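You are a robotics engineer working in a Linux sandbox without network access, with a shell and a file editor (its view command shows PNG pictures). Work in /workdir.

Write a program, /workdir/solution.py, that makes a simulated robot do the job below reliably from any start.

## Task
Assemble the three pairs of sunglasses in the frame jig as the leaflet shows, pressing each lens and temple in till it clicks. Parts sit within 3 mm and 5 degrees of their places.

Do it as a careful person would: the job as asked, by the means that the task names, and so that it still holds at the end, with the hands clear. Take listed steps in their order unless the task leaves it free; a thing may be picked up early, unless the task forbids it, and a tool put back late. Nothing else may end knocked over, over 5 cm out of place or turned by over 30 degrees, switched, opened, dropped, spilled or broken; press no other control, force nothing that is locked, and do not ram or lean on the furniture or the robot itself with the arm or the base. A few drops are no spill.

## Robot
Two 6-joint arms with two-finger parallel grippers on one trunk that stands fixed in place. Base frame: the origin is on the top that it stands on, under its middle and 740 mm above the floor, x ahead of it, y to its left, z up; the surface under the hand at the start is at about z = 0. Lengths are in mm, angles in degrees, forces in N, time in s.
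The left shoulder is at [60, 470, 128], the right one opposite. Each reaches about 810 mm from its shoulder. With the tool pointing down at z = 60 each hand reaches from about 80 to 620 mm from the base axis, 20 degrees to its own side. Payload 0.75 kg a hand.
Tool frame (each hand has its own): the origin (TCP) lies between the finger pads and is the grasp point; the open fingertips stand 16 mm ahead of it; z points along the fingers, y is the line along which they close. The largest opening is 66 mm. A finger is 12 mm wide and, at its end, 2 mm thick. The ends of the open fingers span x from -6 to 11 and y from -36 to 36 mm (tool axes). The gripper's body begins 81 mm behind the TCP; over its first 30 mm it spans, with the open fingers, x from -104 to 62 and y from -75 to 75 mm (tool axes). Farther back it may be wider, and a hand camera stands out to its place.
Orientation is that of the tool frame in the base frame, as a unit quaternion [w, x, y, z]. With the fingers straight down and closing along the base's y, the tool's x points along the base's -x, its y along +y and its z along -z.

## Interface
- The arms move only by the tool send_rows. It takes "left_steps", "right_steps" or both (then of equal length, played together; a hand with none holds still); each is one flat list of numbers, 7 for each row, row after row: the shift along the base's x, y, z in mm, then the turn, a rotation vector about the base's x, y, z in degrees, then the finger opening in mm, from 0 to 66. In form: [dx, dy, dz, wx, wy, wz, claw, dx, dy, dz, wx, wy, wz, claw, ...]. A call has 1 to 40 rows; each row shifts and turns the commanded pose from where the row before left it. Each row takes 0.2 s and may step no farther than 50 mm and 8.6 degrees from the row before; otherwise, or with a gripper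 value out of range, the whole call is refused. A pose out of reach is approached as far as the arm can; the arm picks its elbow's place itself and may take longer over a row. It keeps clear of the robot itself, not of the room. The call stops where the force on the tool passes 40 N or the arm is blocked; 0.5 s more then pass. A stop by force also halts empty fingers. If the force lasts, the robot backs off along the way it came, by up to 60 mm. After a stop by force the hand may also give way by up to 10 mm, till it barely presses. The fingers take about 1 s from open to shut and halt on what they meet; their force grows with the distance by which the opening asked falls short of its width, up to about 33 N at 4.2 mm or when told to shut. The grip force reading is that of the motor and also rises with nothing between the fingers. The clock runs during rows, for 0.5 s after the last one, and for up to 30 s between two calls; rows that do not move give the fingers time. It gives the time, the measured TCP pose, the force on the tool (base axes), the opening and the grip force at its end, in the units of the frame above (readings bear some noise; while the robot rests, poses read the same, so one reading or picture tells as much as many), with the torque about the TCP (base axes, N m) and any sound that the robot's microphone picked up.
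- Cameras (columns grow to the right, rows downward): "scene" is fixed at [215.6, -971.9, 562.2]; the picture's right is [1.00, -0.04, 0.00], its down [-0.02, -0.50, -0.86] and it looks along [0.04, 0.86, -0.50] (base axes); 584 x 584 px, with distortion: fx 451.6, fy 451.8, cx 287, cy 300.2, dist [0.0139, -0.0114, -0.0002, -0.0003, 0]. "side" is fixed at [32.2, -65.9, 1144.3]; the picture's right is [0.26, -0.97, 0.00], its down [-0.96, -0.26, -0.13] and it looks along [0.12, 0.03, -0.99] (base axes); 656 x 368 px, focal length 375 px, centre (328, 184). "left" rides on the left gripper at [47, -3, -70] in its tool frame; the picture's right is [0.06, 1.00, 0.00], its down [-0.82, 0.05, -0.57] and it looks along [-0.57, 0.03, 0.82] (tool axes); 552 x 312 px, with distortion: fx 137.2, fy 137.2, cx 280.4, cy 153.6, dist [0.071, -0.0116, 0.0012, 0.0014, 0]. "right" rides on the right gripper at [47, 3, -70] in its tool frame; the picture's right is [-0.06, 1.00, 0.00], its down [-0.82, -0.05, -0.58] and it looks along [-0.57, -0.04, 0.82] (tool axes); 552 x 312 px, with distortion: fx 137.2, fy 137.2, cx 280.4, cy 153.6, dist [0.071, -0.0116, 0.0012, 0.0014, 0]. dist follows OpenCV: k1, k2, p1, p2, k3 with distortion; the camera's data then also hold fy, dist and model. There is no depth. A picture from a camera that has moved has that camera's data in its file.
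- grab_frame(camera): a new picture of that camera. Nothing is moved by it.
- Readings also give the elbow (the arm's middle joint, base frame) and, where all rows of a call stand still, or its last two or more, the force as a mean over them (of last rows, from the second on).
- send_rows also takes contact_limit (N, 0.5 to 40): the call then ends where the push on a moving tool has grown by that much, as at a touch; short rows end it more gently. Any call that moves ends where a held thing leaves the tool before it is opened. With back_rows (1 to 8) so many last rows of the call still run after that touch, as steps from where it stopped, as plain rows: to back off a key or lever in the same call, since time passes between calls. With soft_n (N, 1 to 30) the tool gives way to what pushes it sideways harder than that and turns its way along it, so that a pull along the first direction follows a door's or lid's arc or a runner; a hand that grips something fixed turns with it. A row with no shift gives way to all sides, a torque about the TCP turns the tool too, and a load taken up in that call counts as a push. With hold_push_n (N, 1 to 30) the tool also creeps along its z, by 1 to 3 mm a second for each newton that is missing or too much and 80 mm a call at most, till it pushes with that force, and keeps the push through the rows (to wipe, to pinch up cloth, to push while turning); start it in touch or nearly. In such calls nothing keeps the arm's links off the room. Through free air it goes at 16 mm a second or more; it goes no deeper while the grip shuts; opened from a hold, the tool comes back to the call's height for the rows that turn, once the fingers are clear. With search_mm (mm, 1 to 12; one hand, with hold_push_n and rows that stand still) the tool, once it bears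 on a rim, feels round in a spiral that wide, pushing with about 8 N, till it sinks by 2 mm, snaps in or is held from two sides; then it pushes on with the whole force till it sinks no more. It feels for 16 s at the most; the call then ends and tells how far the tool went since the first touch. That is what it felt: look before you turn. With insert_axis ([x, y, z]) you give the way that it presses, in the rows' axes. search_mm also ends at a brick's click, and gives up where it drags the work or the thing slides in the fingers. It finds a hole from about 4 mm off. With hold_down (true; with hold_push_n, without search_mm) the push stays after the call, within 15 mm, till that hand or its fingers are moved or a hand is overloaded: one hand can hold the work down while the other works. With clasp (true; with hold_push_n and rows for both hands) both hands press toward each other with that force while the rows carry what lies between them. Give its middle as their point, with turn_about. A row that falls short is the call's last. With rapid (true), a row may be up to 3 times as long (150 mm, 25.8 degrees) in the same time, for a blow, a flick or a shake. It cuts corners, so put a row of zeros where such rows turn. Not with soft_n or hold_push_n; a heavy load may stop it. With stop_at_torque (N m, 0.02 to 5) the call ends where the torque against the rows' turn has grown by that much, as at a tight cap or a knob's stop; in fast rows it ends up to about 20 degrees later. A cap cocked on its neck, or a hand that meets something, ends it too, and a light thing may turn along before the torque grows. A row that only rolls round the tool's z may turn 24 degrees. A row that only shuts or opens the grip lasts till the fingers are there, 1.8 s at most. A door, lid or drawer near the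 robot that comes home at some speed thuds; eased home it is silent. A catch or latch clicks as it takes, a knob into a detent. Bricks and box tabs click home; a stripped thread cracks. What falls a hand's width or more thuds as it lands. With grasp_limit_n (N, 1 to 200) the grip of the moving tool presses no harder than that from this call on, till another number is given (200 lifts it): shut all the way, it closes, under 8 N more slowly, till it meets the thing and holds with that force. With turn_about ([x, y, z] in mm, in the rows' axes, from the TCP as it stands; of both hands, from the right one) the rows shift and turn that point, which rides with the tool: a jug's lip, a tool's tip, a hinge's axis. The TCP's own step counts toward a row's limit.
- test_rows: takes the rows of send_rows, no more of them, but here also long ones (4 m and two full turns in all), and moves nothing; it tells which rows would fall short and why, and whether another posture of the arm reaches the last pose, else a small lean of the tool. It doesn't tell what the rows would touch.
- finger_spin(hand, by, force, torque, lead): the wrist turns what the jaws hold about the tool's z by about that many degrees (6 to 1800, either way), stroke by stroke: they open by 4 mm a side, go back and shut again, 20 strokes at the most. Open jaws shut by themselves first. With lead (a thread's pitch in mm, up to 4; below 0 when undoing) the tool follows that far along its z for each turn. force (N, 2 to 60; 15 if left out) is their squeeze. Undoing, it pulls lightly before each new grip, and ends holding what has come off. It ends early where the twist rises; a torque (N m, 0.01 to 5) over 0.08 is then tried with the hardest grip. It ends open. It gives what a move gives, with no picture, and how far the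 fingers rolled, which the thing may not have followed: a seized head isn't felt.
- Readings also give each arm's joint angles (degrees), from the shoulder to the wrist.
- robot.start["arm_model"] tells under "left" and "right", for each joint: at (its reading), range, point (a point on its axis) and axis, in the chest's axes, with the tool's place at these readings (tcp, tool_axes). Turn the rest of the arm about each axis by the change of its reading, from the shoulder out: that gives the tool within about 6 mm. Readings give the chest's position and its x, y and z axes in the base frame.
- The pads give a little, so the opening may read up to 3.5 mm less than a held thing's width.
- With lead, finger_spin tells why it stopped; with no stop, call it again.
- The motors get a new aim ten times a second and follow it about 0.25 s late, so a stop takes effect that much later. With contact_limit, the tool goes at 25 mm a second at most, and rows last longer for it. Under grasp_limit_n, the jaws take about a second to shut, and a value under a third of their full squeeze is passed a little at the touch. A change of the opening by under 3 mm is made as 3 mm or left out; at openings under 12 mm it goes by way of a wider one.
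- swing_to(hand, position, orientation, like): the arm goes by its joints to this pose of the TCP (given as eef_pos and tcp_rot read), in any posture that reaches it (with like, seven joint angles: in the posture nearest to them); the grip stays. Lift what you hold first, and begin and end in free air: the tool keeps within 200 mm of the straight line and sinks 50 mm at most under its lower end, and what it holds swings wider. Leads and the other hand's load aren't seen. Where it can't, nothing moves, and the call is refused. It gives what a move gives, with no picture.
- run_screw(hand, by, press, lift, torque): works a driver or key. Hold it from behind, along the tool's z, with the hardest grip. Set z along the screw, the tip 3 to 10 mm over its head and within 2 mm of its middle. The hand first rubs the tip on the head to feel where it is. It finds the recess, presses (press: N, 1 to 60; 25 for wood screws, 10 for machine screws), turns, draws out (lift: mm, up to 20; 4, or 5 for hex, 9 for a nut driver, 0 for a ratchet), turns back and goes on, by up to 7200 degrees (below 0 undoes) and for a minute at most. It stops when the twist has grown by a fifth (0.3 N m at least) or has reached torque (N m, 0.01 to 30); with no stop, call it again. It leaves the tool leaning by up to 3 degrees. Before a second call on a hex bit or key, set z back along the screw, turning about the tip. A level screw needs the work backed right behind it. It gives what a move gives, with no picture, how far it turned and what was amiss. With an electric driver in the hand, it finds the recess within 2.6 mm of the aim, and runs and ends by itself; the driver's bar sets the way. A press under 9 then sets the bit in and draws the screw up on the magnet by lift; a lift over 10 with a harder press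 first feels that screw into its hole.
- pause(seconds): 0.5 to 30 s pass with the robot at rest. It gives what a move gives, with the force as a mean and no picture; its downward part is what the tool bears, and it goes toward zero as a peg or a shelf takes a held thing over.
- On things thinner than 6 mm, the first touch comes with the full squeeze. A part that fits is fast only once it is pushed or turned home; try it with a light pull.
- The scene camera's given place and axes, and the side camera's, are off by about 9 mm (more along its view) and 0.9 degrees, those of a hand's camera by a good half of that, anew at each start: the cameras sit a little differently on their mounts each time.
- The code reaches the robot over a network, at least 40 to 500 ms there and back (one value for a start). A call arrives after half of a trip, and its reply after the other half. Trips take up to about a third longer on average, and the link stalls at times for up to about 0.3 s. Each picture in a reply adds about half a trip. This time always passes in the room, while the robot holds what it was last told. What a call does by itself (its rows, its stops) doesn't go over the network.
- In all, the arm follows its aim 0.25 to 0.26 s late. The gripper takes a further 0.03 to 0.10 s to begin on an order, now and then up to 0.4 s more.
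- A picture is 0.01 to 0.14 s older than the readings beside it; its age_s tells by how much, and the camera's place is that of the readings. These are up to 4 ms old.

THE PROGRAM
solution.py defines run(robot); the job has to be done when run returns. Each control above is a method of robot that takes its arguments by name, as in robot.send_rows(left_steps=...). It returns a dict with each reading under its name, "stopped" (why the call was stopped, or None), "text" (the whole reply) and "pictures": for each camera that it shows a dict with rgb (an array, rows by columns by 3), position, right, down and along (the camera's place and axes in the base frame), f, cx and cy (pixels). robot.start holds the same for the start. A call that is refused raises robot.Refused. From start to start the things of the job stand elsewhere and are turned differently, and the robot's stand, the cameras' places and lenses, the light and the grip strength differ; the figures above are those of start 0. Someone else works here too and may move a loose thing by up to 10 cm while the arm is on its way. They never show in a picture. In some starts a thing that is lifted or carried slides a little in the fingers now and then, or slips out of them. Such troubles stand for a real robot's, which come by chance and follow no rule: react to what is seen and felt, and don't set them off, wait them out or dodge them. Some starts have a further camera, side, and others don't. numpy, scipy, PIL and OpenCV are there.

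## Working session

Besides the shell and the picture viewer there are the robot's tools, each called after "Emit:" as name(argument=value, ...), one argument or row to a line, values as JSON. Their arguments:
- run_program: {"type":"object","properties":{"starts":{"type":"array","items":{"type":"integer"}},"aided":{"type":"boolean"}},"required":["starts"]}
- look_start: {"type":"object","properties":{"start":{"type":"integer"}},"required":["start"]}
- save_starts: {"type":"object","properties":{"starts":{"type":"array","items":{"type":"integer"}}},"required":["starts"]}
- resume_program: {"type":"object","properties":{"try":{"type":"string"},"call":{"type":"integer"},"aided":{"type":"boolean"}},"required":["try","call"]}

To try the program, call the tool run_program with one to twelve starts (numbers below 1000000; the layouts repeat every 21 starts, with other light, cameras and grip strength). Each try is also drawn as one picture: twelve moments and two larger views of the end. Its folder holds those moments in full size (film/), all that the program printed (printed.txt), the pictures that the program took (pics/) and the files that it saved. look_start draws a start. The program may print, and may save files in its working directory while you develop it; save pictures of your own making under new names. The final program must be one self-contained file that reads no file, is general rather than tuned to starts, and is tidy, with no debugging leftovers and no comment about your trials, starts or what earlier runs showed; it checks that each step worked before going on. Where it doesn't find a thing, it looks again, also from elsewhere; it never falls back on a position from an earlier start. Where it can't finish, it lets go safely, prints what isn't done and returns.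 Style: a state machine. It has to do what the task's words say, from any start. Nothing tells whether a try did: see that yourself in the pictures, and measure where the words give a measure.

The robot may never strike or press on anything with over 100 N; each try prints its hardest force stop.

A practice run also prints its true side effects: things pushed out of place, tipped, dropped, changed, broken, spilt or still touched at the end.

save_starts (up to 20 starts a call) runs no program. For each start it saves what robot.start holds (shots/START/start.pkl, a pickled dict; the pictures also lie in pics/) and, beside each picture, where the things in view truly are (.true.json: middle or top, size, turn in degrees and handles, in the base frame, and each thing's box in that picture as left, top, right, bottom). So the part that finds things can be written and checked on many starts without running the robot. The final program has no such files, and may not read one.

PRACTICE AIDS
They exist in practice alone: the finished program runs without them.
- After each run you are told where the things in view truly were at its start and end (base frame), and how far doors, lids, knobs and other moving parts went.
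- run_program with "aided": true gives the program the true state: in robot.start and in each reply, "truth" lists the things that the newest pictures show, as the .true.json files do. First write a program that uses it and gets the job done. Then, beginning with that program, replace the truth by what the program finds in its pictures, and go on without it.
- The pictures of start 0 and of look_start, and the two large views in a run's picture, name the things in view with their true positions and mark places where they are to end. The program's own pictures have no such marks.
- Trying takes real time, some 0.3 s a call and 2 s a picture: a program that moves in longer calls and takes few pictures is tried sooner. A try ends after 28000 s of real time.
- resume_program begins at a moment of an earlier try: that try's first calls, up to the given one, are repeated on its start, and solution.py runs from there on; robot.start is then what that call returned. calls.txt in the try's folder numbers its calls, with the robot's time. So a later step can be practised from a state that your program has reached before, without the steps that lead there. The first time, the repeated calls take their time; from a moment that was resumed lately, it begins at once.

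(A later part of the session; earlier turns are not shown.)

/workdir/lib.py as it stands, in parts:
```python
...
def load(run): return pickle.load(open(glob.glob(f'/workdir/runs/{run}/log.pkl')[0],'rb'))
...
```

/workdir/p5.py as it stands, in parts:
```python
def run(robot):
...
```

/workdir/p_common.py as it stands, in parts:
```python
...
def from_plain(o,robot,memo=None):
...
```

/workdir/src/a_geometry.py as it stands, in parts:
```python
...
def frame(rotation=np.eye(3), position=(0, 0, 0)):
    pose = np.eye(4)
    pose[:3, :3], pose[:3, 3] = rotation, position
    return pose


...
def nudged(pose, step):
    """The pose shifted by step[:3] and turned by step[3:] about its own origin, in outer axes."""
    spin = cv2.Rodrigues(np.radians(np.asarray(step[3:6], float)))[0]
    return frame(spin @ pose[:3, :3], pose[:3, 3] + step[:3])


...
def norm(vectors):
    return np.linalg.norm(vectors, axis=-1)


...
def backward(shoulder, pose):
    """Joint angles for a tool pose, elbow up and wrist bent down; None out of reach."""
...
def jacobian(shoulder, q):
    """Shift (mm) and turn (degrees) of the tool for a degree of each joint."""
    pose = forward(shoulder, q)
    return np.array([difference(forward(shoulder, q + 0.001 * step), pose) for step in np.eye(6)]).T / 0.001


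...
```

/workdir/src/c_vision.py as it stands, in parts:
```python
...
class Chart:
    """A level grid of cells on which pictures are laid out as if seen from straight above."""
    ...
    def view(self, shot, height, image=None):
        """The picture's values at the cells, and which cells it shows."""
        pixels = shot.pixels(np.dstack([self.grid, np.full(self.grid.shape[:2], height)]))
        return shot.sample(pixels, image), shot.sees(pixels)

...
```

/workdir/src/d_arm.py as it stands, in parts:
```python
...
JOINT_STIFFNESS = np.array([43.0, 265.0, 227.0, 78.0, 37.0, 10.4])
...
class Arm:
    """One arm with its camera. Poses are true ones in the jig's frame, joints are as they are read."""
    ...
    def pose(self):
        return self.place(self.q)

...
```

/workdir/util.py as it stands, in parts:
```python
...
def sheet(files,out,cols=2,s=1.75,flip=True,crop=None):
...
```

Emit:
run_program(
  starts=[20,15,12,8],
  aided=true,
)

```text
start 20: the program ran to its end; ended at 212 s after 162 calls; force stops 0; side effects: none; picture: runs/013_start20/film.png
truly, at the start (base frame, mm): black sunglass front middle [189.0, 75.0, 13.0], turned 143.0 degrees; brown sunglass front middle [422.0, 171.0, 11.0], turned -8.0 degrees; red sunglass front middle [460.0, 357.0, 12.0], turned 151.0 degrees; green left-hand lens middle [420.0, -149.0, 25.0], turned -93.0 degrees; green right-hand lens middle [417.0, -223.0, 25.0], turned -93.0 degrees; orange left-hand lens middle [268.0, -142.0, 25.0], turned -93.0 degrees; orange right-hand lens middle [265.0, -216.0, 25.0], turned -93.0 degrees; grey left-hand lens middle [344.0, -146.0, 25.0], turned -93.0 degrees; grey right-hand lens middle [341.0, -219.0, 25.0], turned -93.0 degrees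; black left-hand plug-in temple middle [436.0, -405.0, 4.0], turned 68.0 degrees; black right-hand plug-in temple middle [247.0, -297.0, 8.0], turned 134.0 degrees; brown left-hand plug-in temple middle [484.0, -70.0, 4.0], turned 144.0 degrees; brown right-hand plug-in temple middle [553.0, -285.0, 3.0], turned 156.0 degrees; red left-hand plug-in temple middle [271.0, -334.0, 4.0], turned -31.0 degrees; red right-hand plug-in temple middle [198.0, -208.0, 3.0], turned -44.0 degrees; cotton mop middle [415.0, 490.0, 9.0], turned -90.0 degrees
truly, at the end (base frame, mm): black sunglass front middle [189.0, 75.0, 13.0], turned 143.0 degrees; brown sunglass front middle [422.0, 171.0, 11.0], turned -8.0 degrees; red sunglass front middle [460.0, 357.0, 12.0], turned 151.0 degrees; green left-hand lens middle [420.0, -149.0, 25.0], turned -93.0 degrees; green right-hand lens middle [417.0, -223.0, 25.0], turned -93.0 degrees; orange left-hand lens middle [268.0, -142.0, 25.0], turned -93.0 degrees; orange right-hand lens middle [265.0, -216.0, 25.0], turned -93.0 degrees; grey left-hand lens middle [344.0, -146.0, 25.0], turned -93.0 degrees; grey right-hand lens middle [341.0, -219.0, 25.0], turned -93.0 degrees; black left-hand plug-in temple middle [436.0, -405.0, 4.0], turned 68.0 degrees; black right-hand plug-in temple middle [247.0, -297.0, 8.0], turned 134.0 degrees; brown left-hand plug-in temple middle [484.0, -70.0, 4.0], turned 144.0 degrees; brown right-hand plug-in temple middle [553.0, -285.0, 3.0], turned 156.0 degrees; red left-hand plug-in temple middle [271.0, -334.0, 4.0], turned -31.0 degrees; red right-hand plug-in temple middle [198.0, -208.0, 3.0], turned -44.0 degrees; lens rest middle [343.0, -183.0, 12.0], turned -93.0 degrees
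2  0.01]
cam True [ 1.45  4.49  2.64 -0.09 -0.2  -0.74]
anchor [ 0.   -0.2  -0.32 -0.    0.02  0.  ]
cam True [ 1.25  0.93  2.91 -0.32 -0.36 -0.31]
jig 0.8981102609381587 318 [ 4.66 13.21  2.51 -0.45 -0.15 -0.68]
cam True [ 1.13  1.09  3.11 -0.27 -0.31 -0.24] 7 1.1480111630334462 [ 0.   -0.16  0.47  0.01  0.54 -0.6 ] [350.93  19.17  -0.14   0.     0.    -0.21] 
 [[ 0.06 -1.36 -0.3  -0.03 -0.1   0.12]
 [ 0.11  1.07  0.44  0.19  0.22  0.14]]
glide [ 0.61  1.76  0.27  0.23 -0.1   0.08] settle 8 [ 0.53 -0.55  0.8  -0.34 -0.    0.14] down [ 0.04  0.25 -1.05 -0.02 -0.22 -0.14]
glide [ 0.89  0.36 -1.17 -0.26 -0.12 -0.07] settle 6 [ 0.18 -0.16 -0.25 -0.08  0.02 -0.19] down [ 0.12 -0.35 -1.98 -0.34 -0.08 -0.25]
glide [ 0.64 -0.2   1.5  -0.25  0.1  -0.12] settle 1 [ 0.29  0.04 -0.47 -0.25  0.1  -0.12] down [ 0.86  0.52 -3.1   0.25  0.19  0.28]
glide [ 2.69  0.65 -4.05  0.62  0.28  0.35] settle 3 [ 0.27 -0.11  0.11  0.21  0.43 -0.1 ] down [-1.76 -0.06 -0.99  0.37  0.39 -0.26]
glide [-1.29  0.35 -0.32 -0.15  0.35 -0.14] settle 8 [-0.18  0.16 -0.73  0.03  0.09 -0.27] down [ 0.2  -0.84  0.62 -0.5   0.13 -0.21]
glide [-1.56 -1.16 -0.29 -0.2  -0.16 -0.38] settle 8 [ 0.36 -0.39 -0.85  0.47  0.09  0.22] down [-0.2   0.45 -0.98  0.25 -0.06 -0.07]
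[[-0.08 -1.07 -0.26 -0.14 -0.12 -0.24]
 [ 0.17  1.18  0.36  0.26  0.12  0.31]]
jig 0.8846409301452092 321 [ 2.88 -7.85 -0.87 -1.11  1.31  0.88]
cam True [ 1.48  4.08  2.65 -0.26 -0.24 -0.9 ] 7 1.3479711687216023 [ 0.    0.17 -0.22 -0.82 -1.16  1.  ] [363.74  17.52  -0.55   0.     0.    -0.32] 
 [[-0.08 -1.1  -0.83  0.31  0.15 -0.14]
 [ 0.18  1.09  0.58  0.29  0.3   0.19]]
glide [-0.3   0.62  1.33  0.36 -0.19  0.21] settle 6 [-0.04  0.31  0.17  0.29 -0.2  -0.12] down [-0.98 -1.06 -3.38 -0.11  0.03 -0.08]
glide [ 1.19 -2.06 -2.2  -0.27 -0.18 -0.29] settle 4 [ 0.02  0.18 -0.27  0.22  0.   -0.34] down [-0.5  -0.47 -1.92 -0.12  0.11 -0.09]
glide [-0.03 -0.6  -2.38 -0.09  0.15 -0.02] settle 3 [ 0.02  0.08  0.4  -0.11  0.09  0.21] down [-0.03 -0.18 -2.48 -0.26  0.13  0.05]
glide [-0.16  0.21 -3.4  -0.21 -0.11  0.2 ] settle 6 [-0.12 -0.22  0.11 -0.52  0.23  0.1 ] down [-0.15  0.21 -5.92 -0.19  0.32 -0.3 ]
glide [-0.02 -2.15 -6.97 -0.89  0.11 -0.04] settle 8 [ 0.57  0.5  -0.27  0.26 -0.15 -0.18] down [0.05 0.74 0.6  0.12 0.06 0.01]
glide [-0.34  0.61  0.61  0.35 -0.05  0.04] settle 3 [-0.22  0.2  -0.05 -0.01  0.16 -0.03] down [ 0.62  0.45  2.44  0.13 -0.25 -0.19]
[[ 0.12 -1.02 -0.29  0.31  0.08  0.3 ]
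 [ 0.09  1.02  0.28  0.19  0.21  0.19]]

start 15: the program ran to its end; ended at 218 s after 156 calls; force stops 0; side effects: none; picture: runs/013_start15/film.png
truly, at the start (base frame, mm): black sunglass front middle [334.0, -17.0, 18.0], turned -97.0 degrees; brown sunglass front middle [332.0, 335.0, 19.0], turned 139.0 degrees; red sunglass front middle [157.0, 144.0, 10.0], turned -150.0 degrees; green left-hand lens middle [430.0, -143.0, 25.0], turned -90.0 degrees; green right-hand lens middle [430.0, -217.0, 25.0], turned -90.0 degrees; orange left-hand lens middle [278.0, -143.0, 25.0], turned -90.0 degrees; orange right-hand lens middle [278.0, -217.0, 25.0], turned -90.0 degrees; grey left-hand lens middle [354.0, -143.0, 25.0], turned -90.0 degrees; grey right-hand lens middle [354.0, -217.0, 25.0], turned -90.0 degrees; black left-hand plug-in temple middle [140.0, -217.0, 4.0], turned -158.0 degrees; black right-hand plug-in temple middle [383.0, -302.0, 38.0], turned 9.0 degrees; brown left-hand plug-in temple middle [531.0, -286.0, 4.0], turned -61.0 degrees; brown right-hand plug-in temple middle [462.0, -460.0, 3.0], turned 100.0 degrees; red left-hand plug-in temple middle [203.0, -41.0, 4.0], turned -48.0 degrees; red right-hand plug-in temple middle [507.0, -415.0, 3.0], turned 66.0 degrees; lens rest middle [355.0, -180.0, 12.0], turned -90.0 degrees
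truly, at the end (base frame, mm): black sunglass front middle [334.0, -17.0, 18.0], turned -97.0 degrees; brown sunglass front middle [332.0, 335.0, 19.0], turned 139.0 degrees; red sunglass front middle [157.0, 144.0, 10.0], turned -150.0 degrees; green left-hand lens middle [430.0, -143.0, 25.0], turned -90.0 degrees; green right-hand lens middle [430.0, -217.0, 25.0], turned -90.0 degrees; orange left-hand lens middle [278.0, -143.0, 25.0], turned -90.0 degrees; orange right-hand lens middle [278.0, -217.0, 25.0], turned -90.0 degrees; grey left-hand lens middle [354.0, -143.0, 25.0], turned -90.0 degrees; grey right-hand lens middle [354.0, -217.0, 25.0], turned -90.0 degrees; black left-hand plug-in temple middle [140.0, -217.0, 4.0], turned -158.0 degrees; black right-hand plug-in temple middle [383.0, -302.0, 38.0], turned 9.0 degrees; brown left-hand plug-in temple middle [531.0, -286.0, 4.0], turned -61.0 degrees; brown right-hand plug-in temple middle [462.0, -460.0, 3.0], turned 100.0 degrees; red left-hand plug-in temple middle [203.0, -41.0, 4.0], turned -48.0 degrees; red right-hand plug-in temple middle [507.0, -415.0, 3.0], turned 66.0 degrees; lens rest middle [355.0, -180.0, 12.0], turned -90.0 degrees
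.01]
cam True [ 3.67  0.42  2.06  0.32 -0.08  0.22]
anchor [-0.01 -0.15 -0.59  0.11  0.19  0.02]
cam True [-7.87  1.34 14.15  0.11 -0.33 -0.51]
jig 0.882046496213984 319 [10.28  7.07  2.26 -1.5  -0.73  0.26]
cam True [-7.87  1.44 13.75  0.16 -0.22 -0.47] 7 1.9237025478168999 [ 0.    0.27 -0.49 -0.02  1.88  0.1 ] [353.07  17.48   0.37   0.     0.     0.07] 
 [[ 0.05 -1.55 -0.08 -0.18 -0.23 -0.03]
 [ 0.14  1.09  0.43  0.29  0.16  0.26]]
glide [ 0.76  0.56  0.53  0.21  0.01 -0.04] settle 8 [ 0.36  0.08 -0.05 -0.13  0.16 -0.16] down [-0.14  0.68 -0.75  0.12  0.26 -0.  ]
glide [ 1.3   1.77 -1.47 -0.17  0.07 -0.03] settle 7 [-0.21  0.08 -0.14  0.19 -0.4   0.17] down [-0.06  1.72 -0.29 -0.08 -0.21 -0.13]
glide [-0.29  0.85 -0.73  0.02 -0.06 -0.05] settle 3 [-0.17 -0.25 -0.29 -0.3   0.07 -0.26] down [-1.51 -0.63 -4.6  -0.12  0.4  -0.25]
glide [ 0.59  1.65 -4.14  0.45  0.15  0.03] settle 2 [ 0.12  0.07 -0.16 -0.23 -0.24 -0.22] down [-0.39  0.67 -0.77 -0.22 -0.06 -0.1 ]
glide [-1.22  0.54  0.05 -0.02  0.3  -0.29] settle 4 [ 0.06 -0.29  0.31  0.09 -0.01 -0.02] down [ 1.05 -0.1   1.56 -0.16 -0.07 -0.01]
glide [ 0.2  -0.06 -0.26 -0.07 -0.21 -0.06] settle 0 [ 0.22 -0.07 -0.25 -0.07 -0.21 -0.06] down [ 0.18 -0.36  0.14 -0.2  -0.02 -0.1 ]
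[[ 0.12 -1.07 -0.28 -0.04  0.21 -0.18]
 [ 0.2   0.99  0.3   0.07  0.11  0.08]]
jig 0.831000509549743 331 [15.38 -8.01 -1.6  -2.08 -1.02 -2.16]
cam True [ 3.72  0.05  2.09  0.15 -0.11  0.08] 7 2.0605144109239135 [ 0.   -0.04 -0.07  2.53 -0.68 -1.77] [354.05  26.37  -0.3    0.     0.     0.62] 
 [[ 0.04 -1.36 -0.46  0.04 -0.05  0.05]
 [ 0.13  1.08  0.5   0.25  0.17  0.28]]
glide [ 0.83  0.67  3.31  0.59 -0.27 -0.14] settle 8 [ 0.19 -0.04 -0.09 -0.07 -0.38 -0.25] down [ 1.6  -1.84 -3.43 -0.37  0.3  -0.33]
glide [-1.   -1.87 -2.49 -0.38  0.23 -0.18] settle 3 [ 0.11 -0.21 -0.18 -0.05  0.05 -0.13] down [-0.89 -1.34 -2.36 -0.38  0.35  0.13]
glide [-1.21 -1.37 -3.31 -0.29  0.09  0.19] settle 3 [-0.02  0.27 -0.29  0.3   0.19  0.05] down [-2.    0.32 -2.49 -0.04  0.04  0.13]
glide [-2.14  0.33 -3.67 -0.08  0.24  0.4 ] settle 8 [-0.43 -0.68 -1.07 -0.48  0.19  0.35] down [ 0.51  0.63 -2.09 -0.23  0.23 -0.19]
glide [-0.96  0.57 -1.42 -0.08  0.15  0.27] settle 4 [ 0.02  0.23 -0.22  0.05  0.09  0.04] down [ 0.19 -0.3  -1.01 -0.27  0.11  0.07]
glide [-0.26 -0.2   0.78 -0.02  0.19  0.27] settle 8 [ 0.83 -0.05 -0.21 -0.38  0.06  0.2 ] down [ 0.44  0.29  0.36  0.03 -0.03  0.06]
[[-0.02 -1.17 -0.34  0.06  0.04  0.14]
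 [ 0.09  1.05  0.41  0.12  0.14  0.2 ]]

start 12: the program ran to its end; ended at 215 s after 151 calls; force stops 0; side effects: none; picture: runs/013_start12/film.png
truly, at the start (base frame, mm): black sunglass front middle [336.0, 223.0, 12.0], turned -175.0 degrees; brown sunglass front middle [459.0, -67.0, 18.0], turned 54.0 degrees; red sunglass front middle [339.0, -4.0, 22.0], turned -79.0 degrees; green left-hand lens middle [430.0, -243.0, 25.0], turned -90.0 degrees; green right-hand lens middle [430.0, -317.0, 25.0], turned -90.0 degrees; orange left-hand lens middle [278.0, -243.0, 25.0], turned -90.0 degrees; orange right-hand lens middle [278.0, -317.0, 25.0], turned -90.0 degrees; grey left-hand lens middle [354.0, -243.0, 25.0], turned -90.0 degrees; grey right-hand lens middle [354.0, -317.0, 25.0], turned -90.0 degrees; black left-hand plug-in temple middle [393.0, -531.0, 4.0], turned -143.0 degrees; black right-hand plug-in temple middle [559.0, -460.0, 3.0], turned -67.0 degrees; brown left-hand plug-in temple middle [247.0, -463.0, 4.0], turned 144.0 degrees; brown right-hand plug-in temple middle [530.0, -334.0, 5.0], turned -61.0 degrees; red left-hand plug-in temple middle [229.0, -161.0, 14.0], turned 89.0 degrees; red right-hand plug-in temple middle [248.0, -382.0, 8.0], turned 118.0 degrees; spacer collar middle [415.0, 470.0, 8.0], turned -90.0 degrees
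truly, at the end (base frame, mm): black sunglass front middle [336.0, 223.0, 12.0], turned -175.0 degrees; brown sunglass front middle [459.0, -67.0, 18.0], turned 54.0 degrees; red sunglass front middle [339.0, -4.0, 22.0], turned -79.0 degrees; green left-hand lens middle [430.0, -243.0, 25.0], turned -90.0 degrees; green right-hand lens middle [430.0, -317.0, 25.0], turned -90.0 degrees; orange left-hand lens middle [278.0, -243.0, 25.0], turned -90.0 degrees; orange right-hand lens middle [278.0, -317.0, 25.0], turned -90.0 degrees; grey left-hand lens middle [354.0, -243.0, 25.0], turned -90.0 degrees; grey right-hand lens middle [354.0, -317.0, 25.0], turned -90.0 degrees; black left-hand plug-in temple middle [393.0, -531.0, 4.0], turned -143.0 degrees; black right-hand plug-in temple middle [559.0, -460.0, 3.0], turned -67.0 degrees; brown left-hand plug-in temple middle [247.0, -463.0, 4.0], turned 144.0 degrees; brown right-hand plug-in temple middle [530.0, -334.0, 5.0], turned -61.0 degrees; red left-hand plug-in temple middle [229.0, -161.0, 14.0], turned 89.0 degrees; red right-hand plug-in temple middle [248.0, -382.0, 8.0], turned 118.0 degrees; lens rest middle [355.0, -280.0, 12.0], turned -90.0 degrees
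anchor [ 0.01 -0.22 -0.29  0.    0.    0.01]
cam True [-1.92  5.37  1.03  0.12 -0.42 -0.04]
anchor [-0.03 -0.18 -0.36  0.    0.04  0.08]
cam True [-3.42 -6.7   1.92  0.31 -0.45 -0.32]
jig 0.7201513140795945 325 [ 15.07 -77.51  -5.71   1.9   -3.99  -6.87]
cam True [-3.34 -6.7   1.37  0.24 -0.48 -0.26] 4 1.3465299027129727 [ 0.    0.2  -0.71 -3.93  0.79 -6.86] [344.21 -90.79  -0.73   0.     0.    -1.09] 
 [[ 0.02 -1.05 -0.54  0.05  0.04 -0.08]
 [ 0.18  0.78  0.41  0.24  0.25  0.22]]
glide [-0.55 -0.07  0.17  0.21  0.21 -0.18] settle 8 [-0.29 -0.09  0.51  0.21  0.05 -0.15] down [ 0.15  0.46 -1.68  0.3   0.02  0.07]
glide [ 0.46 -0.98 11.3  -0.89 -0.78 -0.35] settle 8 [ 0.23 -0.06  3.98  0.14 -0.18 -0.44] down [-0.14 -0.49 -0.38 -0.11  0.01 -0.07]
glide [-1.24  1.76 -5.73  0.4   0.09 -0.08] settle 8 [-0.73 -1.12  0.24 -0.1   0.18  0.09] down [ 0.03 -0.01 -3.25 -0.    0.36  0.45]
glide [ 0.31  0.43 -3.92  0.06  0.41  0.06] settle 8 [ 0.79 -0.11  0.16  0.02 -0.11  0.06] down [ 0.55 -1.16  0.3  -0.13  0.1   0.28]
glide [-0.02  0.34 -0.94  0.23  0.06 -0.04] settle 8 [-1.03  0.59 -0.52  0.02  0.08 -0.63] down [ 0.61 -0.25  1.04 -0.37 -0.2   0.06]
[[ 0.07 -1.24 -0.36  0.16  0.27 -0.1 ]
 [ 0.14  1.    0.32  0.07  0.21  0.1 ]]
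jig 0.7085486279329241 325 [ 6.66  1.92 -1.1  -0.88  2.43 -3.71]
cam True [-1.79  5.18  0.93 -0.01 -0.55 -0.08] 7 1.8452741419577738 [ 0.   -0.14  0.27 -0.34 -1.76 -4.71] [361.   -80.34  -0.08   0.     0.    -0.21] 
 [[ 0.03 -1.15 -0.27  0.12  0.11  0.13]
 [ 0.17  0.88  0.42  0.36  0.35  0.33]]
glide [ 0.93  0.95  0.08 -0.2  -0.3   0.21] settle 4 [-0.02  0.14 -0.02 -0.44  0.09  0.37] down [ 1.73  1.75  0.57  0.15 -0.09 -0.09]
glide [-0.51  1.28 -0.09  0.27 -0.08  0.18] settle 4 [-0.3   0.19  0.1  -0.13 -0.11  0.02] down [ 1.98  2.11  0.52  0.36 -0.14  0.08]
glide [ 1.07  1.85  2.45  0.37 -0.55 -0.09] settle 8 [-0.43 -0.9  -1.52 -0.21 -0.25 -0.17] down [ 1.96  1.8   3.05  0.31 -0.46 -0.07]
glide [ 1.75  0.79 -0.6   0.22 -0.19  0.22] settle 1 [ 0.03  0.09 -0.46  0.    0.41  0.17] down [ 1.94  1.64 -1.31  0.08 -0.02  0.25]
glide [ 0.69  0.52 -2.86  0.08  0.16  0.02] settle 4 [ 0.05  0.14  0.2   0.02  0.08 -0.03] down [-0.38  0.85  0.51  0.04 -0.01  0.37]
glide [-1.19  0.23 -1.38 -0.05  0.01  0.06] settle 1 [ 0.1  -0.   -0.12  0.37 -0.28  0.07] down [-1.34 -0.49 -0.79 -0.11  0.15  0.22]
[[ 0.1  -0.91 -0.39  0.51 -0.01 -0.38]
 [ 0.18  0.81  0.48  0.19  0.1   0.08]]

start 8: the program ran to its end; ended at 258 s after 161 calls; force stops 0; side effects: none; picture: runs/013_start8/film.png
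truly, at the start (base frame, mm): black sunglass front middle [202.0, 19.0, 13.0], turned 75.0 degrees; brown sunglass front middle [372.0, 183.0, 12.0], turned 176.0 degrees; red sunglass front middle [397.0, 66.0, 22.0], turned -172.0 degrees; green left-hand lens middle [386.0, -135.0, 25.0], turned -92.0 degrees; green right-hand lens middle [384.0, -209.0, 25.0], turned -92.0 degrees; orange left-hand lens middle [234.0, -131.0, 25.0], turned -92.0 degrees; orange right-hand lens middle [232.0, -204.0, 25.0], turned -92.0 degrees; grey left-hand lens middle [310.0, -133.0, 25.0], turned -92.0 degrees; grey right-hand lens middle [308.0, -207.0, 25.0], turned -92.0 degrees; black left-hand plug-in temple middle [492.0, -336.0, 6.0], turned 115.0 degrees; black right-hand plug-in temple middle [494.0, -269.0, 3.0], turned -15.0 degrees; brown left-hand plug-in temple middle [392.0, -422.0, 4.0], turned -105.0 degrees; brown right-hand plug-in temple middle [366.0, -308.0, 38.0], turned 53.0 degrees; red left-hand plug-in temple middle [199.0, -368.0, 4.0], turned 27.0 degrees; red right-hand plug-in temple middle [456.0, -367.0, 2.0], turned 159.0 degrees; temple holder middle [375.0, -322.0, 17.0], turned -90.0 degrees
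truly, at the end (base frame, mm): black sunglass front middle [202.0, 19.0, 13.0], turned 75.0 degrees; brown sunglass front middle [372.0, 183.0, 12.0], turned 176.0 degrees; red sunglass front middle [397.0, 66.0, 22.0], turned -172.0 degrees; green left-hand lens middle [386.0, -135.0, 25.0], turned -92.0 degrees; green right-hand lens middle [384.0, -209.0, 25.0], turned -92.0 degrees; orange left-hand lens middle [234.0, -131.0, 25.0], turned -92.0 degrees; orange right-hand lens middle [232.0, -204.0, 25.0], turned -92.0 degrees; grey left-hand lens middle [310.0, -133.0, 25.0], turned -92.0 degrees; grey right-hand lens middle [308.0, -207.0, 25.0], turned -92.0 degrees; black left-hand plug-in temple middle [492.0, -336.0, 6.0], turned 115.0 degrees; black right-hand plug-in temple middle [494.0, -269.0, 3.0], turned -15.0 degrees; brown left-hand plug-in temple middle [392.0, -422.0, 4.0], turned -105.0 degrees; brown right-hand plug-in temple middle [366.0, -308.0, 38.0], turned 53.0 degrees; red left-hand plug-in temple middle [199.0, -368.0, 4.0], turned 27.0 degrees; red right-hand plug-in temple middle [456.0, -367.0, 2.0], turned 159.0 degrees; lens rest middle [309.0, -170.0, 12.0], turned -92.0 degrees
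0.  ]
cam True [ 1.62 -0.4   2.29  0.46  0.05 -0.19]
anchor [-0.02 -0.13 -0.55  0.11  0.13  0.01]
cam True [-6.76 -5.44  2.63  0.04 -0.41 -0.47]
jig 0.7984812410621305 322 [-2.35 -4.72  5.6  -3.99  0.85  0.69]
cam True [-6.73 -5.37  2.18  0.01 -0.37 -0.38] 7 1.5782035375934844 [ 0.   -0.08  0.53  2.48  2.81  0.82] [350.7   26.27  -0.11   0.     0.     0.42] 
 [[ 0.08 -1.3  -0.33 -0.12 -0.02  0.16]
 [ 0.2   0.83  0.26  0.21  0.18  0.21]]
glide [ 2.33  1.75  0.04 -0.03 -0.18  0.04] settle 8 [ 0.4   0.96 -0.14  0.13 -0.06 -0.14] down [ 1.26 -1.13 -0.01 -0.01  0.1   0.11]
glide [ 0.1  -0.51  2.99 -0.52 -0.46 -0.02] settle 8 [ 0.08  1.24  1.21 -0.1   0.18  0.27] down [-0.72  0.93 -3.38  0.09  0.25 -0.14]
glide [ 0.06  0.74 -4.28  0.6   0.16 -0.02] settle 8 [-0.13 -0.25 -0.4  -0.02  0.04 -0.24] down [-0.62  0.12 -1.14  0.1  -0.08 -0.26]
glide [ 0.16  0.55 -1.87  0.36  0.21 -0.2 ] settle 2 [ 0.02  0.04 -0.52  0.1   0.31 -0.15] down [-0.63  0.89 -1.17  0.2   0.23  0.16]
glide [-1.11 -0.7   0.42 -0.12  0.2  -0.34] settle 4 [-0.02 -0.19 -0.35  0.1  -0.01 -0.41] down [ 0.39  0.22 -0.77  0.14  0.04  0.01]
glide [ 0.84 -0.25 -0.9  -0.06 -0.11  0.2 ] settle 3 [ 0.19  0.   -0.09 -0.18  0.18  0.03] down [-1.48 -1.66  0.98 -0.22 -0.09  0.07]
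[[ 0.06 -1.21 -0.56  0.12  0.11 -0.25]
 [ 0.12  1.11  0.45  0.19  0.21  0.11]]
jig 0.8284127410937 332 [-5.83  0.23  2.83  2.13  3.13 -4.34]
cam True [ 1.65 -0.8   2.37  0.29  0.01 -0.34] 7 1.5086570311854957 [ 0.    0.3  -0.4  -3.19  0.45 -3.88] [364.7   12.51   1.54   0.     0.    -0.97] 
 [[ 0.01 -1.11 -1.11  0.07  0.43 -0.04]
 [ 0.16  1.02  0.49  0.25  0.25  0.16]]
glide [ 0.88  1.16  1.24  0.29 -0.13  0.08] settle 8 [-0.87  0.19 -0.16  0.2   0.13  0.06] down [-0.49  1.17  0.89  0.2   0.25  0.1 ]
glide [ 1.29  0.56  1.9   0.44 -0.23 -0.25] settle 8 [-0.62 -1.09 -1.32  0.02  0.18 -0.15] down [ 0.39 -1.02  1.41 -0.08 -0.14  0.04]
glide [-0.21 -0.67  1.59 -0.05  0.01 -0.04] settle 8 [-0.01  0.09  0.22  0.11 -0.11 -0.22] down [-0.13 -0.38 -0.9  -0.07  0.05 -0.31]
glide [-0.32 -1.47 -5.41 -0.39  0.05 -0.05] settle 2 [ 0.27 -0.21  0.11 -0.06  0.18  0.01] down [ 1.    0.7  -2.36 -0.17  0.1  -0.13]
glide [-0.12 -1.05 -5.64 -0.34  0.3   0.08] settle 4 [ 0.3  -0.01  0.27  0.31 -0.06 -0.14] down [ 0.69 -0.44  0.01 -0.09 -0.09 -0.18]
glide [ 0.33 -0.17 -0.2   0.08  0.21 -0.05] settle 0 [ 0.32 -0.16 -0.18  0.08  0.21 -0.05] down [-0.02 -0.54  0.02  0.08  0.45 -0.22]
[[ 0.14 -1.23 -0.23  0.16 -0.04 -0.14]
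 [ 0.14  1.11  0.17  0.27  0.1   0.25]]
```

```bash
cd /workdir
cat > t14.py <<'E'
from lib import *
import sys
def trace(run,side):
    L=load(run); st=pickle.load(open(f'shots/{run.split("start")[1]}/start.pkl','rb')); sh=np.add(st['chest position'],st['arm_model'][side]['point'][1]); cmd=None; out=[]
    for e in L:
        if e['kind']=='swing_to' and e['kw']['hand']==side:
            w,x,y,z=e['kw']['orientation']; cmd=frame(Rotation.from_quat([x,y,z,w]).as_matrix(),e['kw']['position'])
        elif e['kind']=='send_rows' and side+'_steps' in e['kw']:
            rows=np.reshape(e['kw'][side+'_steps'],(-1,7))
            for r in rows: cmd=nudged(cmd,r)
            r=e['r']; w,x,y,z=r[side+'_tcp_rot']; P=frame(Rotation.from_quat([x,y,z,w]).as_matrix(),r[side+'_eef_pos'])
            if r['stopped']: cmd=P
            out.append((e['n'],len(rows),backward(sh,cmd),backward(sh,P),np.delete(r[side+'_joint angles'],2),r['t'],r[side+'_force']))
    return out
if __name__=='__main__':
    o=trace(sys.argv[1],sys.argv[2]); a,b=map(int,sys.argv[3:5])
    for p,c in list(zip(o,o[1:]))[a:b]:
        f=lambda v:' '.join(f'{x:5.2f}' if abs(x)<10 else '  big' for x in v)
        print(c[0],c[1],'gap',f(c[2]-c[3]),'| dq',f(c[3]-p[3]))
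E
python t14.py 013_start8 left 14 62
```

```text
34 3 gap  0.27 -0.89 -0.46 -0.25  0.11  0.13 | dq  0.16  0.03  0.12 -0.00 -0.19  0.38
35 3 gap -0.09 -1.52 -0.39  0.01  0.06 -0.30 | dq  0.51 -0.06  0.04 -0.27  0.13  0.30
36 3 gap -0.21 -0.90 -0.94 -0.14  0.28 -0.04 | dq -0.36  0.02 -0.02  0.22 -0.08 -0.14
37 3 gap -0.11 -0.86 -0.65 -0.02 -0.11 -0.16 | dq  0.02 -0.01 -0.47  0.21  0.65 -0.43
38 3 gap -0.05 -0.91  0.11 -0.15 -0.14 -0.05 | dq -0.03  0.03  0.47 -0.08 -0.51 -0.08
39 3 gap -0.06 -0.90 -0.74 -0.24 -0.21 -0.03 | dq -0.03  0.02 -0.21  0.33  0.17 -0.10
40 3 gap -0.08 -0.80 -0.38 -0.07 -0.20 -0.10 | dq  0.35 -0.08  0.08 -0.89  0.04  0.76
41 3 gap -0.24 -0.89 -0.33  0.18 -0.09 -0.16 | dq -0.36  0.01  0.03  0.39 -0.40 -0.50
42 5 gap  0.03  0.07 -0.33 -0.15  0.03 -0.16 | dq  0.03  0.14  1.03 -0.12 -1.06  0.69
43 4 gap  0.25  0.07 -1.26  0.00  0.22  0.03 | dq  0.41   big   big  0.45   big -3.83
44 6 gap  0.07 -0.51  0.35 -0.27 -0.70  0.26 | dq  0.30  1.72  1.36 -0.55 -2.26  1.16
45 3 gap  0.01 -1.67 -0.36 -0.33 -0.39  0.36 | dq -0.05 -0.02 -0.19  0.07  0.19 -0.14
46 3 gap -0.03 -1.91 -0.17 -0.15 -0.23  0.27 | dq -0.01  0.07  0.11 -0.01 -0.20 -0.11
47 3 gap  0.04 -2.01 -0.31 -0.38  0.10  0.45 | dq -0.08 -0.12  0.25  0.23 -0.21  0.14
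48 3 gap -0.03 -2.21 -0.48 -0.35 -0.17  0.24 | dq -0.01 -0.06  0.06  0.00 -0.01 -0.01
49 3 gap -0.04 -2.50 -0.14 -0.34 -0.37  0.19 | dq  0.00  0.09 -0.28  0.00  0.07  0.04
50 3 gap -0.04 -2.50 -0.52 -0.20  0.26  0.25 | dq -0.00 -0.11  0.36 -0.01 -0.12 -0.02
51 3 gap -0.02 -2.68 -0.43 -0.15 -0.40  0.11 | dq -0.02 -0.08  0.00 -0.15 -0.03  0.12
52 3 gap  0.18 -2.83 -0.29 -0.23 -0.20 -0.07 | dq -0.01  0.01 -0.14 -0.07 -0.29  0.30
53 4 gap  0.24 -0.72  0.19 -0.66 -0.50  0.42 | dq  0.07 -0.06  0.44 -0.07 -0.64 -0.15
54 3 gap -0.07 -2.66  0.05 -0.40 -0.17  0.19 | dq -0.34 -6.24  6.15 -1.22 -1.02  0.35
55 6 gap  0.14 -0.35 -0.17 -0.03 -0.07 -0.09 | dq  0.10  0.75  2.47 -1.12 -3.06  1.67
56 3 gap  0.08 -0.36 -0.35 -0.42  0.39  0.12 | dq -0.04 -0.02  0.07  0.42 -0.06 -0.13
57 3 gap  0.01 -0.40 -0.27 -0.34 -0.08  0.04 | dq  0.03  0.42 -0.01 -0.27  0.18 -0.06
58 3 gap  0.00 -1.52 -0.25 -0.19 -0.22  0.07 | dq  0.04  0.02 -0.03 -0.01 -0.22 -0.09
59 3 gap -0.05 -1.44 -0.39  0.18  0.30 -0.44 | dq  0.09 -0.07  0.11 -0.49 -0.02  0.84
60 3 gap -0.24 -1.54 -0.23  0.21 -0.24 -0.47 | dq -0.03  0.03 -0.06  0.45  0.25 -0.72
61 3 gap -0.19 -1.53 -0.21 -0.32 -0.50  0.04 | dq -0.09  0.02 -0.08  0.34  0.02 -0.18
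62 3 gap -0.23 -1.48 -0.27 -0.22 -0.47 -0.11 | dq -0.05 -0.03 -0.01  0.05 -0.09 -0.14
63 3 gap -0.24 -1.47 -0.31 -0.18 -0.27 -0.23 | dq -0.02 -0.04  0.02  0.01  0.01 -0.03
64 5 gap -0.03 -0.37  0.06 -0.20 -0.55  0.16 | dq  0.08  0.45  0.33 -0.41 -0.70  0.46
65 5 gap -0.31 -2.36 -0.33  0.19  0.07 -0.22 | dq -9.47   big   big  1.77 -9.36 -8.26
66 6 gap -0.17 -0.00 -0.41 -0.16  0.14  0.21 | dq -0.18  1.62  1.79 -0.93 -3.17  1.67
67 3 gap -0.08 -0.21 -0.37 -0.08 -0.12  0.03 | dq -0.01  0.12 -0.07  0.33  0.31 -0.19
68 3 gap -0.06 -0.09 -0.56 -0.24 -0.10 -0.01 | dq -0.03 -0.01  0.12 -0.03 -0.33  0.06
69 5 gap  0.09 -0.10 -0.11 -0.23 -0.12 -0.06 | dq  0.14  0.70  0.17 -0.73 -0.70  1.12
70 7 gap  0.29 -2.32  0.37 -0.57  0.31  0.44 | dq   big -1.04   big   big -1.34   big
71 6 gap  0.19 -0.05  0.03 -0.11  0.56  0.05 | dq  0.23  2.82  1.66 -5.08  0.49  6.39
72 3 gap  0.06 -1.21 -0.21  0.05  0.45 -0.30 | dq -0.37 -0.02  0.13 -0.33 -0.04  0.49
73 3 gap  0.14 -1.20 -0.03 -0.38  0.36  0.30 | dq  0.39 -0.03 -0.05  0.18  0.25 -0.50
74 3 gap -0.20 -1.23 -0.08 -0.17 -0.11 -0.17 | dq  0.02  0.01  0.00 -0.17  0.07  0.26
75 3 gap -0.13 -1.16 -0.15 -0.03 -0.07  0.15 | dq -0.17 -0.07  0.07 -0.08 -0.18 -0.20
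76 5 gap  0.19 -0.02 -0.38 -0.04  0.30  0.02 | dq  0.06  0.97  0.01 -0.79  0.47  1.51
77 3 gap  0.08 -1.06 -1.18  0.22  0.26 -0.35 | dq -5.32 -0.08 -6.16  4.60 -4.85   big
78 5 gap  0.19  0.05 -1.00 -0.70  0.33  0.58 | dq  0.22  2.65  0.00 -4.02  0.87  5.07
79 3 gap -0.07 -1.25 -0.47  0.10 -0.05 -0.25 | dq -0.13  0.02 -0.09 -0.48 -0.46  0.18
80 3 gap  0.05 -1.18 -0.68  0.39 -0.16 -0.39 | dq  0.02 -0.05  0.12  0.37  0.07 -0.27
81 3 gap  0.05 -0.10 -0.52 -0.15  0.08 -0.13 | dq  0.01  0.09 -0.04 -0.17  0.03  0.47
```

```bash
cd /workdir; cat > t15.py <<'E'
from t14 import *
def full(run,side):
    o=trace(run,side); L={e['n']:e for e in load(run) if e['kind']=='send_rows'}
    st=pickle.load(open(f'shots/{run.split("start")[1]}/start.pkl','rb')); sh=np.add(st['chest position'],st['arm_model'][side]['point'][1])
    out=[]
    for n,k,aim,q,*_ in o:
        r=L[n]['r']; J=jacobian(sh,q); tau=np.degrees(J[:3].T@r[side+'_force'])/1000+J[3:].T@r[side+'_ft_torque']
        out.append((n,k,aim,q,-np.degrees(tau/JOINT_STIFFNESS),np.reshape(L[n]['kw'][side+'_steps'],(-1,7)),sh))
    return out
if __name__=='__main__':
    o=full(sys.argv[1],sys.argv[2]); a,b=map(int,sys.argv[3:5])
    for p,c in list(zip(o,o[1:]))[a:b]:
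        f=lambda v:' '.join(f'{x:5.2f}' if abs(x)<10 else '  big' for x in v)
        print(c[0],c[1],'gap',f(c[2]-c[3]),'| tau',f(c[4]),'| dq',f(c[3]-p[3]))
E
python t15.py 013_start8 left 14 44
```

```text
34 3 gap  0.27 -0.89 -0.46 -0.25  0.11  0.13 | tau -0.02 -0.07 -0.23 -0.10 -0.79  0.06 | dq  0.16  0.03  0.12 -0.00 -0.19  0.38
35 3 gap -0.09 -1.52 -0.39  0.01  0.06 -0.30 | tau  0.36 -0.09  0.12  0.02  0.62 -0.35 | dq  0.51 -0.06  0.04 -0.27  0.13  0.30
36 3 gap -0.21 -0.90 -0.94 -0.14  0.28 -0.04 | tau  0.26 -0.23 -0.49 -0.11 -1.17  0.09 | dq -0.36  0.02 -0.02  0.22 -0.08 -0.14
37 3 gap -0.11 -0.86 -0.65 -0.02 -0.11 -0.16 | tau  0.80 -0.23 -0.57 -0.03 -1.97  0.10 | dq  0.02 -0.01 -0.47  0.21  0.65 -0.43
38 3 gap -0.05 -0.91  0.11 -0.15 -0.14 -0.05 | tau -0.02  0.04 -0.04 -0.07 -0.09 -0.14 | dq -0.03  0.03  0.47 -0.08 -0.51 -0.08
39 3 gap -0.06 -0.90 -0.74 -0.24 -0.21 -0.03 | tau  0.55 -0.20 -0.54 -0.08 -1.97 -0.01 | dq -0.03  0.02 -0.21  0.33  0.17 -0.10
40 3 gap -0.08 -0.80 -0.38 -0.07 -0.20 -0.10 | tau  0.79 -0.06 -0.36 -0.07 -1.13 -0.34 | dq  0.35 -0.08  0.08 -0.89  0.04  0.76
41 3 gap -0.24 -0.89 -0.33  0.18 -0.09 -0.16 | tau -0.52  0.26  0.67  0.18  1.77  0.10 | dq -0.36  0.01  0.03  0.39 -0.40 -0.50
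42 5 gap  0.03  0.07 -0.33 -0.15  0.03 -0.16 | tau  0.47  0.38  0.40  0.15  0.32 -0.40 | dq  0.03  0.14  1.03 -0.12 -1.06  0.69
43 4 gap  0.25  0.07 -1.26  0.00  0.22  0.03 | tau  0.89 -0.31 -0.95 -0.15 -3.71  0.11 | dq  0.41   big   big  0.45   big -3.83
44 6 gap  0.07 -0.51  0.35 -0.27 -0.70  0.26 | tau  0.40  0.42  0.29  0.18  0.06 -0.07 | dq  0.30  1.72  1.36 -0.55 -2.26  1.16
45 3 gap  0.01 -1.67 -0.36 -0.33 -0.39  0.36 | tau  0.23 -0.55 -0.75 -0.30 -1.91 -0.23 | dq -0.05 -0.02 -0.19  0.07  0.19 -0.14
46 3 gap -0.03 -1.91 -0.17 -0.15 -0.23  0.27 | tau -0.97  0.04  0.42 -0.04  2.04 -0.18 | dq -0.01  0.07  0.11 -0.01 -0.20 -0.11
47 3 gap  0.04 -2.01 -0.31 -0.38  0.10  0.45 | tau -1.71 -0.00  0.58  0.02  3.22  0.43 | dq -0.08 -0.12  0.25  0.23 -0.21  0.14
48 3 gap -0.03 -2.21 -0.48 -0.35 -0.17  0.24 | tau -0.23 -0.33 -0.25 -0.09 -0.27  0.09 | dq -0.01 -0.06  0.06  0.00 -0.01 -0.01
49 3 gap -0.04 -2.50 -0.14 -0.34 -0.37  0.19 | tau -1.41 -0.06  0.51  0.00  2.49  0.03 | dq  0.00  0.09 -0.28  0.00  0.07  0.04
50 3 gap -0.04 -2.50 -0.52 -0.20  0.26  0.25 | tau -1.74 -0.01  0.83  0.02  4.05 -0.00 | dq -0.00 -0.11  0.36 -0.01 -0.12 -0.02
51 3 gap -0.02 -2.68 -0.43 -0.15 -0.40  0.11 | tau -0.58 -0.50 -0.28 -0.26  0.13 -0.10 | dq -0.02 -0.08  0.00 -0.15 -0.03  0.12
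52 3 gap  0.18 -2.83 -0.29 -0.23 -0.20 -0.07 | tau -0.80 -0.19  0.33 -0.09  2.04 -0.33 | dq -0.01  0.01 -0.14 -0.07 -0.29  0.30
53 4 gap  0.24 -0.72  0.19 -0.66 -0.50  0.42 | tau  0.26  0.50  0.62  0.31  1.37 -0.02 | dq  0.07 -0.06  0.44 -0.07 -0.64 -0.15
54 3 gap -0.07 -2.66  0.05 -0.40 -0.17  0.19 | tau -0.70 -0.03  0.84  0.15  3.82 -0.12 | dq -0.34 -6.24  6.15 -1.22 -1.02  0.35
55 6 gap  0.14 -0.35 -0.17 -0.03 -0.07 -0.09 | tau  0.15  0.31  0.16  0.06 -0.27 -0.28 | dq  0.10  0.75  2.47 -1.12 -3.06  1.67
56 3 gap  0.08 -0.36 -0.35 -0.42  0.39  0.12 | tau  0.53  0.15 -0.11  0.09 -0.74  0.19 | dq -0.04 -0.02  0.07  0.42 -0.06 -0.13
57 3 gap  0.01 -0.40 -0.27 -0.34 -0.08  0.04 | tau  0.38  0.21 -0.15 -0.04 -1.02 -0.10 | dq  0.03  0.42 -0.01 -0.27  0.18 -0.06
58 3 gap  0.00 -1.52 -0.25 -0.19 -0.22  0.07 | tau -0.23 -0.12  0.09 -0.04  0.48 -0.13 | dq  0.04  0.02 -0.03 -0.01 -0.22 -0.09
59 3 gap -0.05 -1.44 -0.39  0.18  0.30 -0.44 | tau  0.49  0.14  0.54  0.21  2.06 -0.42 | dq  0.09 -0.07  0.11 -0.49 -0.02  0.84
60 3 gap -0.24 -1.54 -0.23  0.21 -0.24 -0.47 | tau -0.91 -0.03  0.12 -0.02  0.59  0.21 | dq -0.03  0.03 -0.06  0.45  0.25 -0.72
61 3 gap -0.19 -1.53 -0.21 -0.32 -0.50  0.04 | tau -0.92 -0.11  0.05 -0.11  0.44  0.06 | dq -0.09  0.02 -0.08  0.34  0.02 -0.18
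62 3 gap -0.23 -1.48 -0.27 -0.22 -0.47 -0.11 | tau -0.51 -0.03  0.09 -0.07  0.28 -0.13 | dq -0.05 -0.03 -0.01  0.05 -0.09 -0.14
63 3 gap -0.24 -1.47 -0.31 -0.18 -0.27 -0.23 | tau -0.56 -0.11  0.07 -0.12  0.51 -0.25 | dq -0.02 -0.04  0.02  0.01  0.01 -0.03
```

```bash
cd /workdir; cat >> lib.py <<'E'
class Spy: pass
exec(open('/workdir/p_common.py').read().split('def snapshot')[1].join(['def snapshot','']))
def snap(run,k=-1):
    f=sorted(glob.glob(f'/workdir/runs/{run}/snap_*.pkl'),key=lambda f:int(f.split('_')[-1][:-4]))[k]
    return from_plain(pickle.load(open(f,'rb'))['obj'],None)
E
cat > t16.py <<'E'
from lib import *
ims=[]
for run in ('013_start12','013_start8'):
    room,S=snap(run); ch=Chart((-330,340),(-580,480),1.3); tot=0;W=1e-12
    for s in S:
        rgb,seen=ch.view(s,5); w=seen/norm(np.dstack([ch.grid,0*ch.grid[...,0]])-s.pose[:3,3])**24*300.**24; tot=tot+rgb*w[...,None]; W=W+w
    ims.append((tot/W[...,None])[::-1,::-1,::-1].astype(np.uint8))
sheet(ims,'v/a.png',cols=2,s=1,flip=False)
E
rm v/a.png; python t16.py
```

```text
(no output)
```

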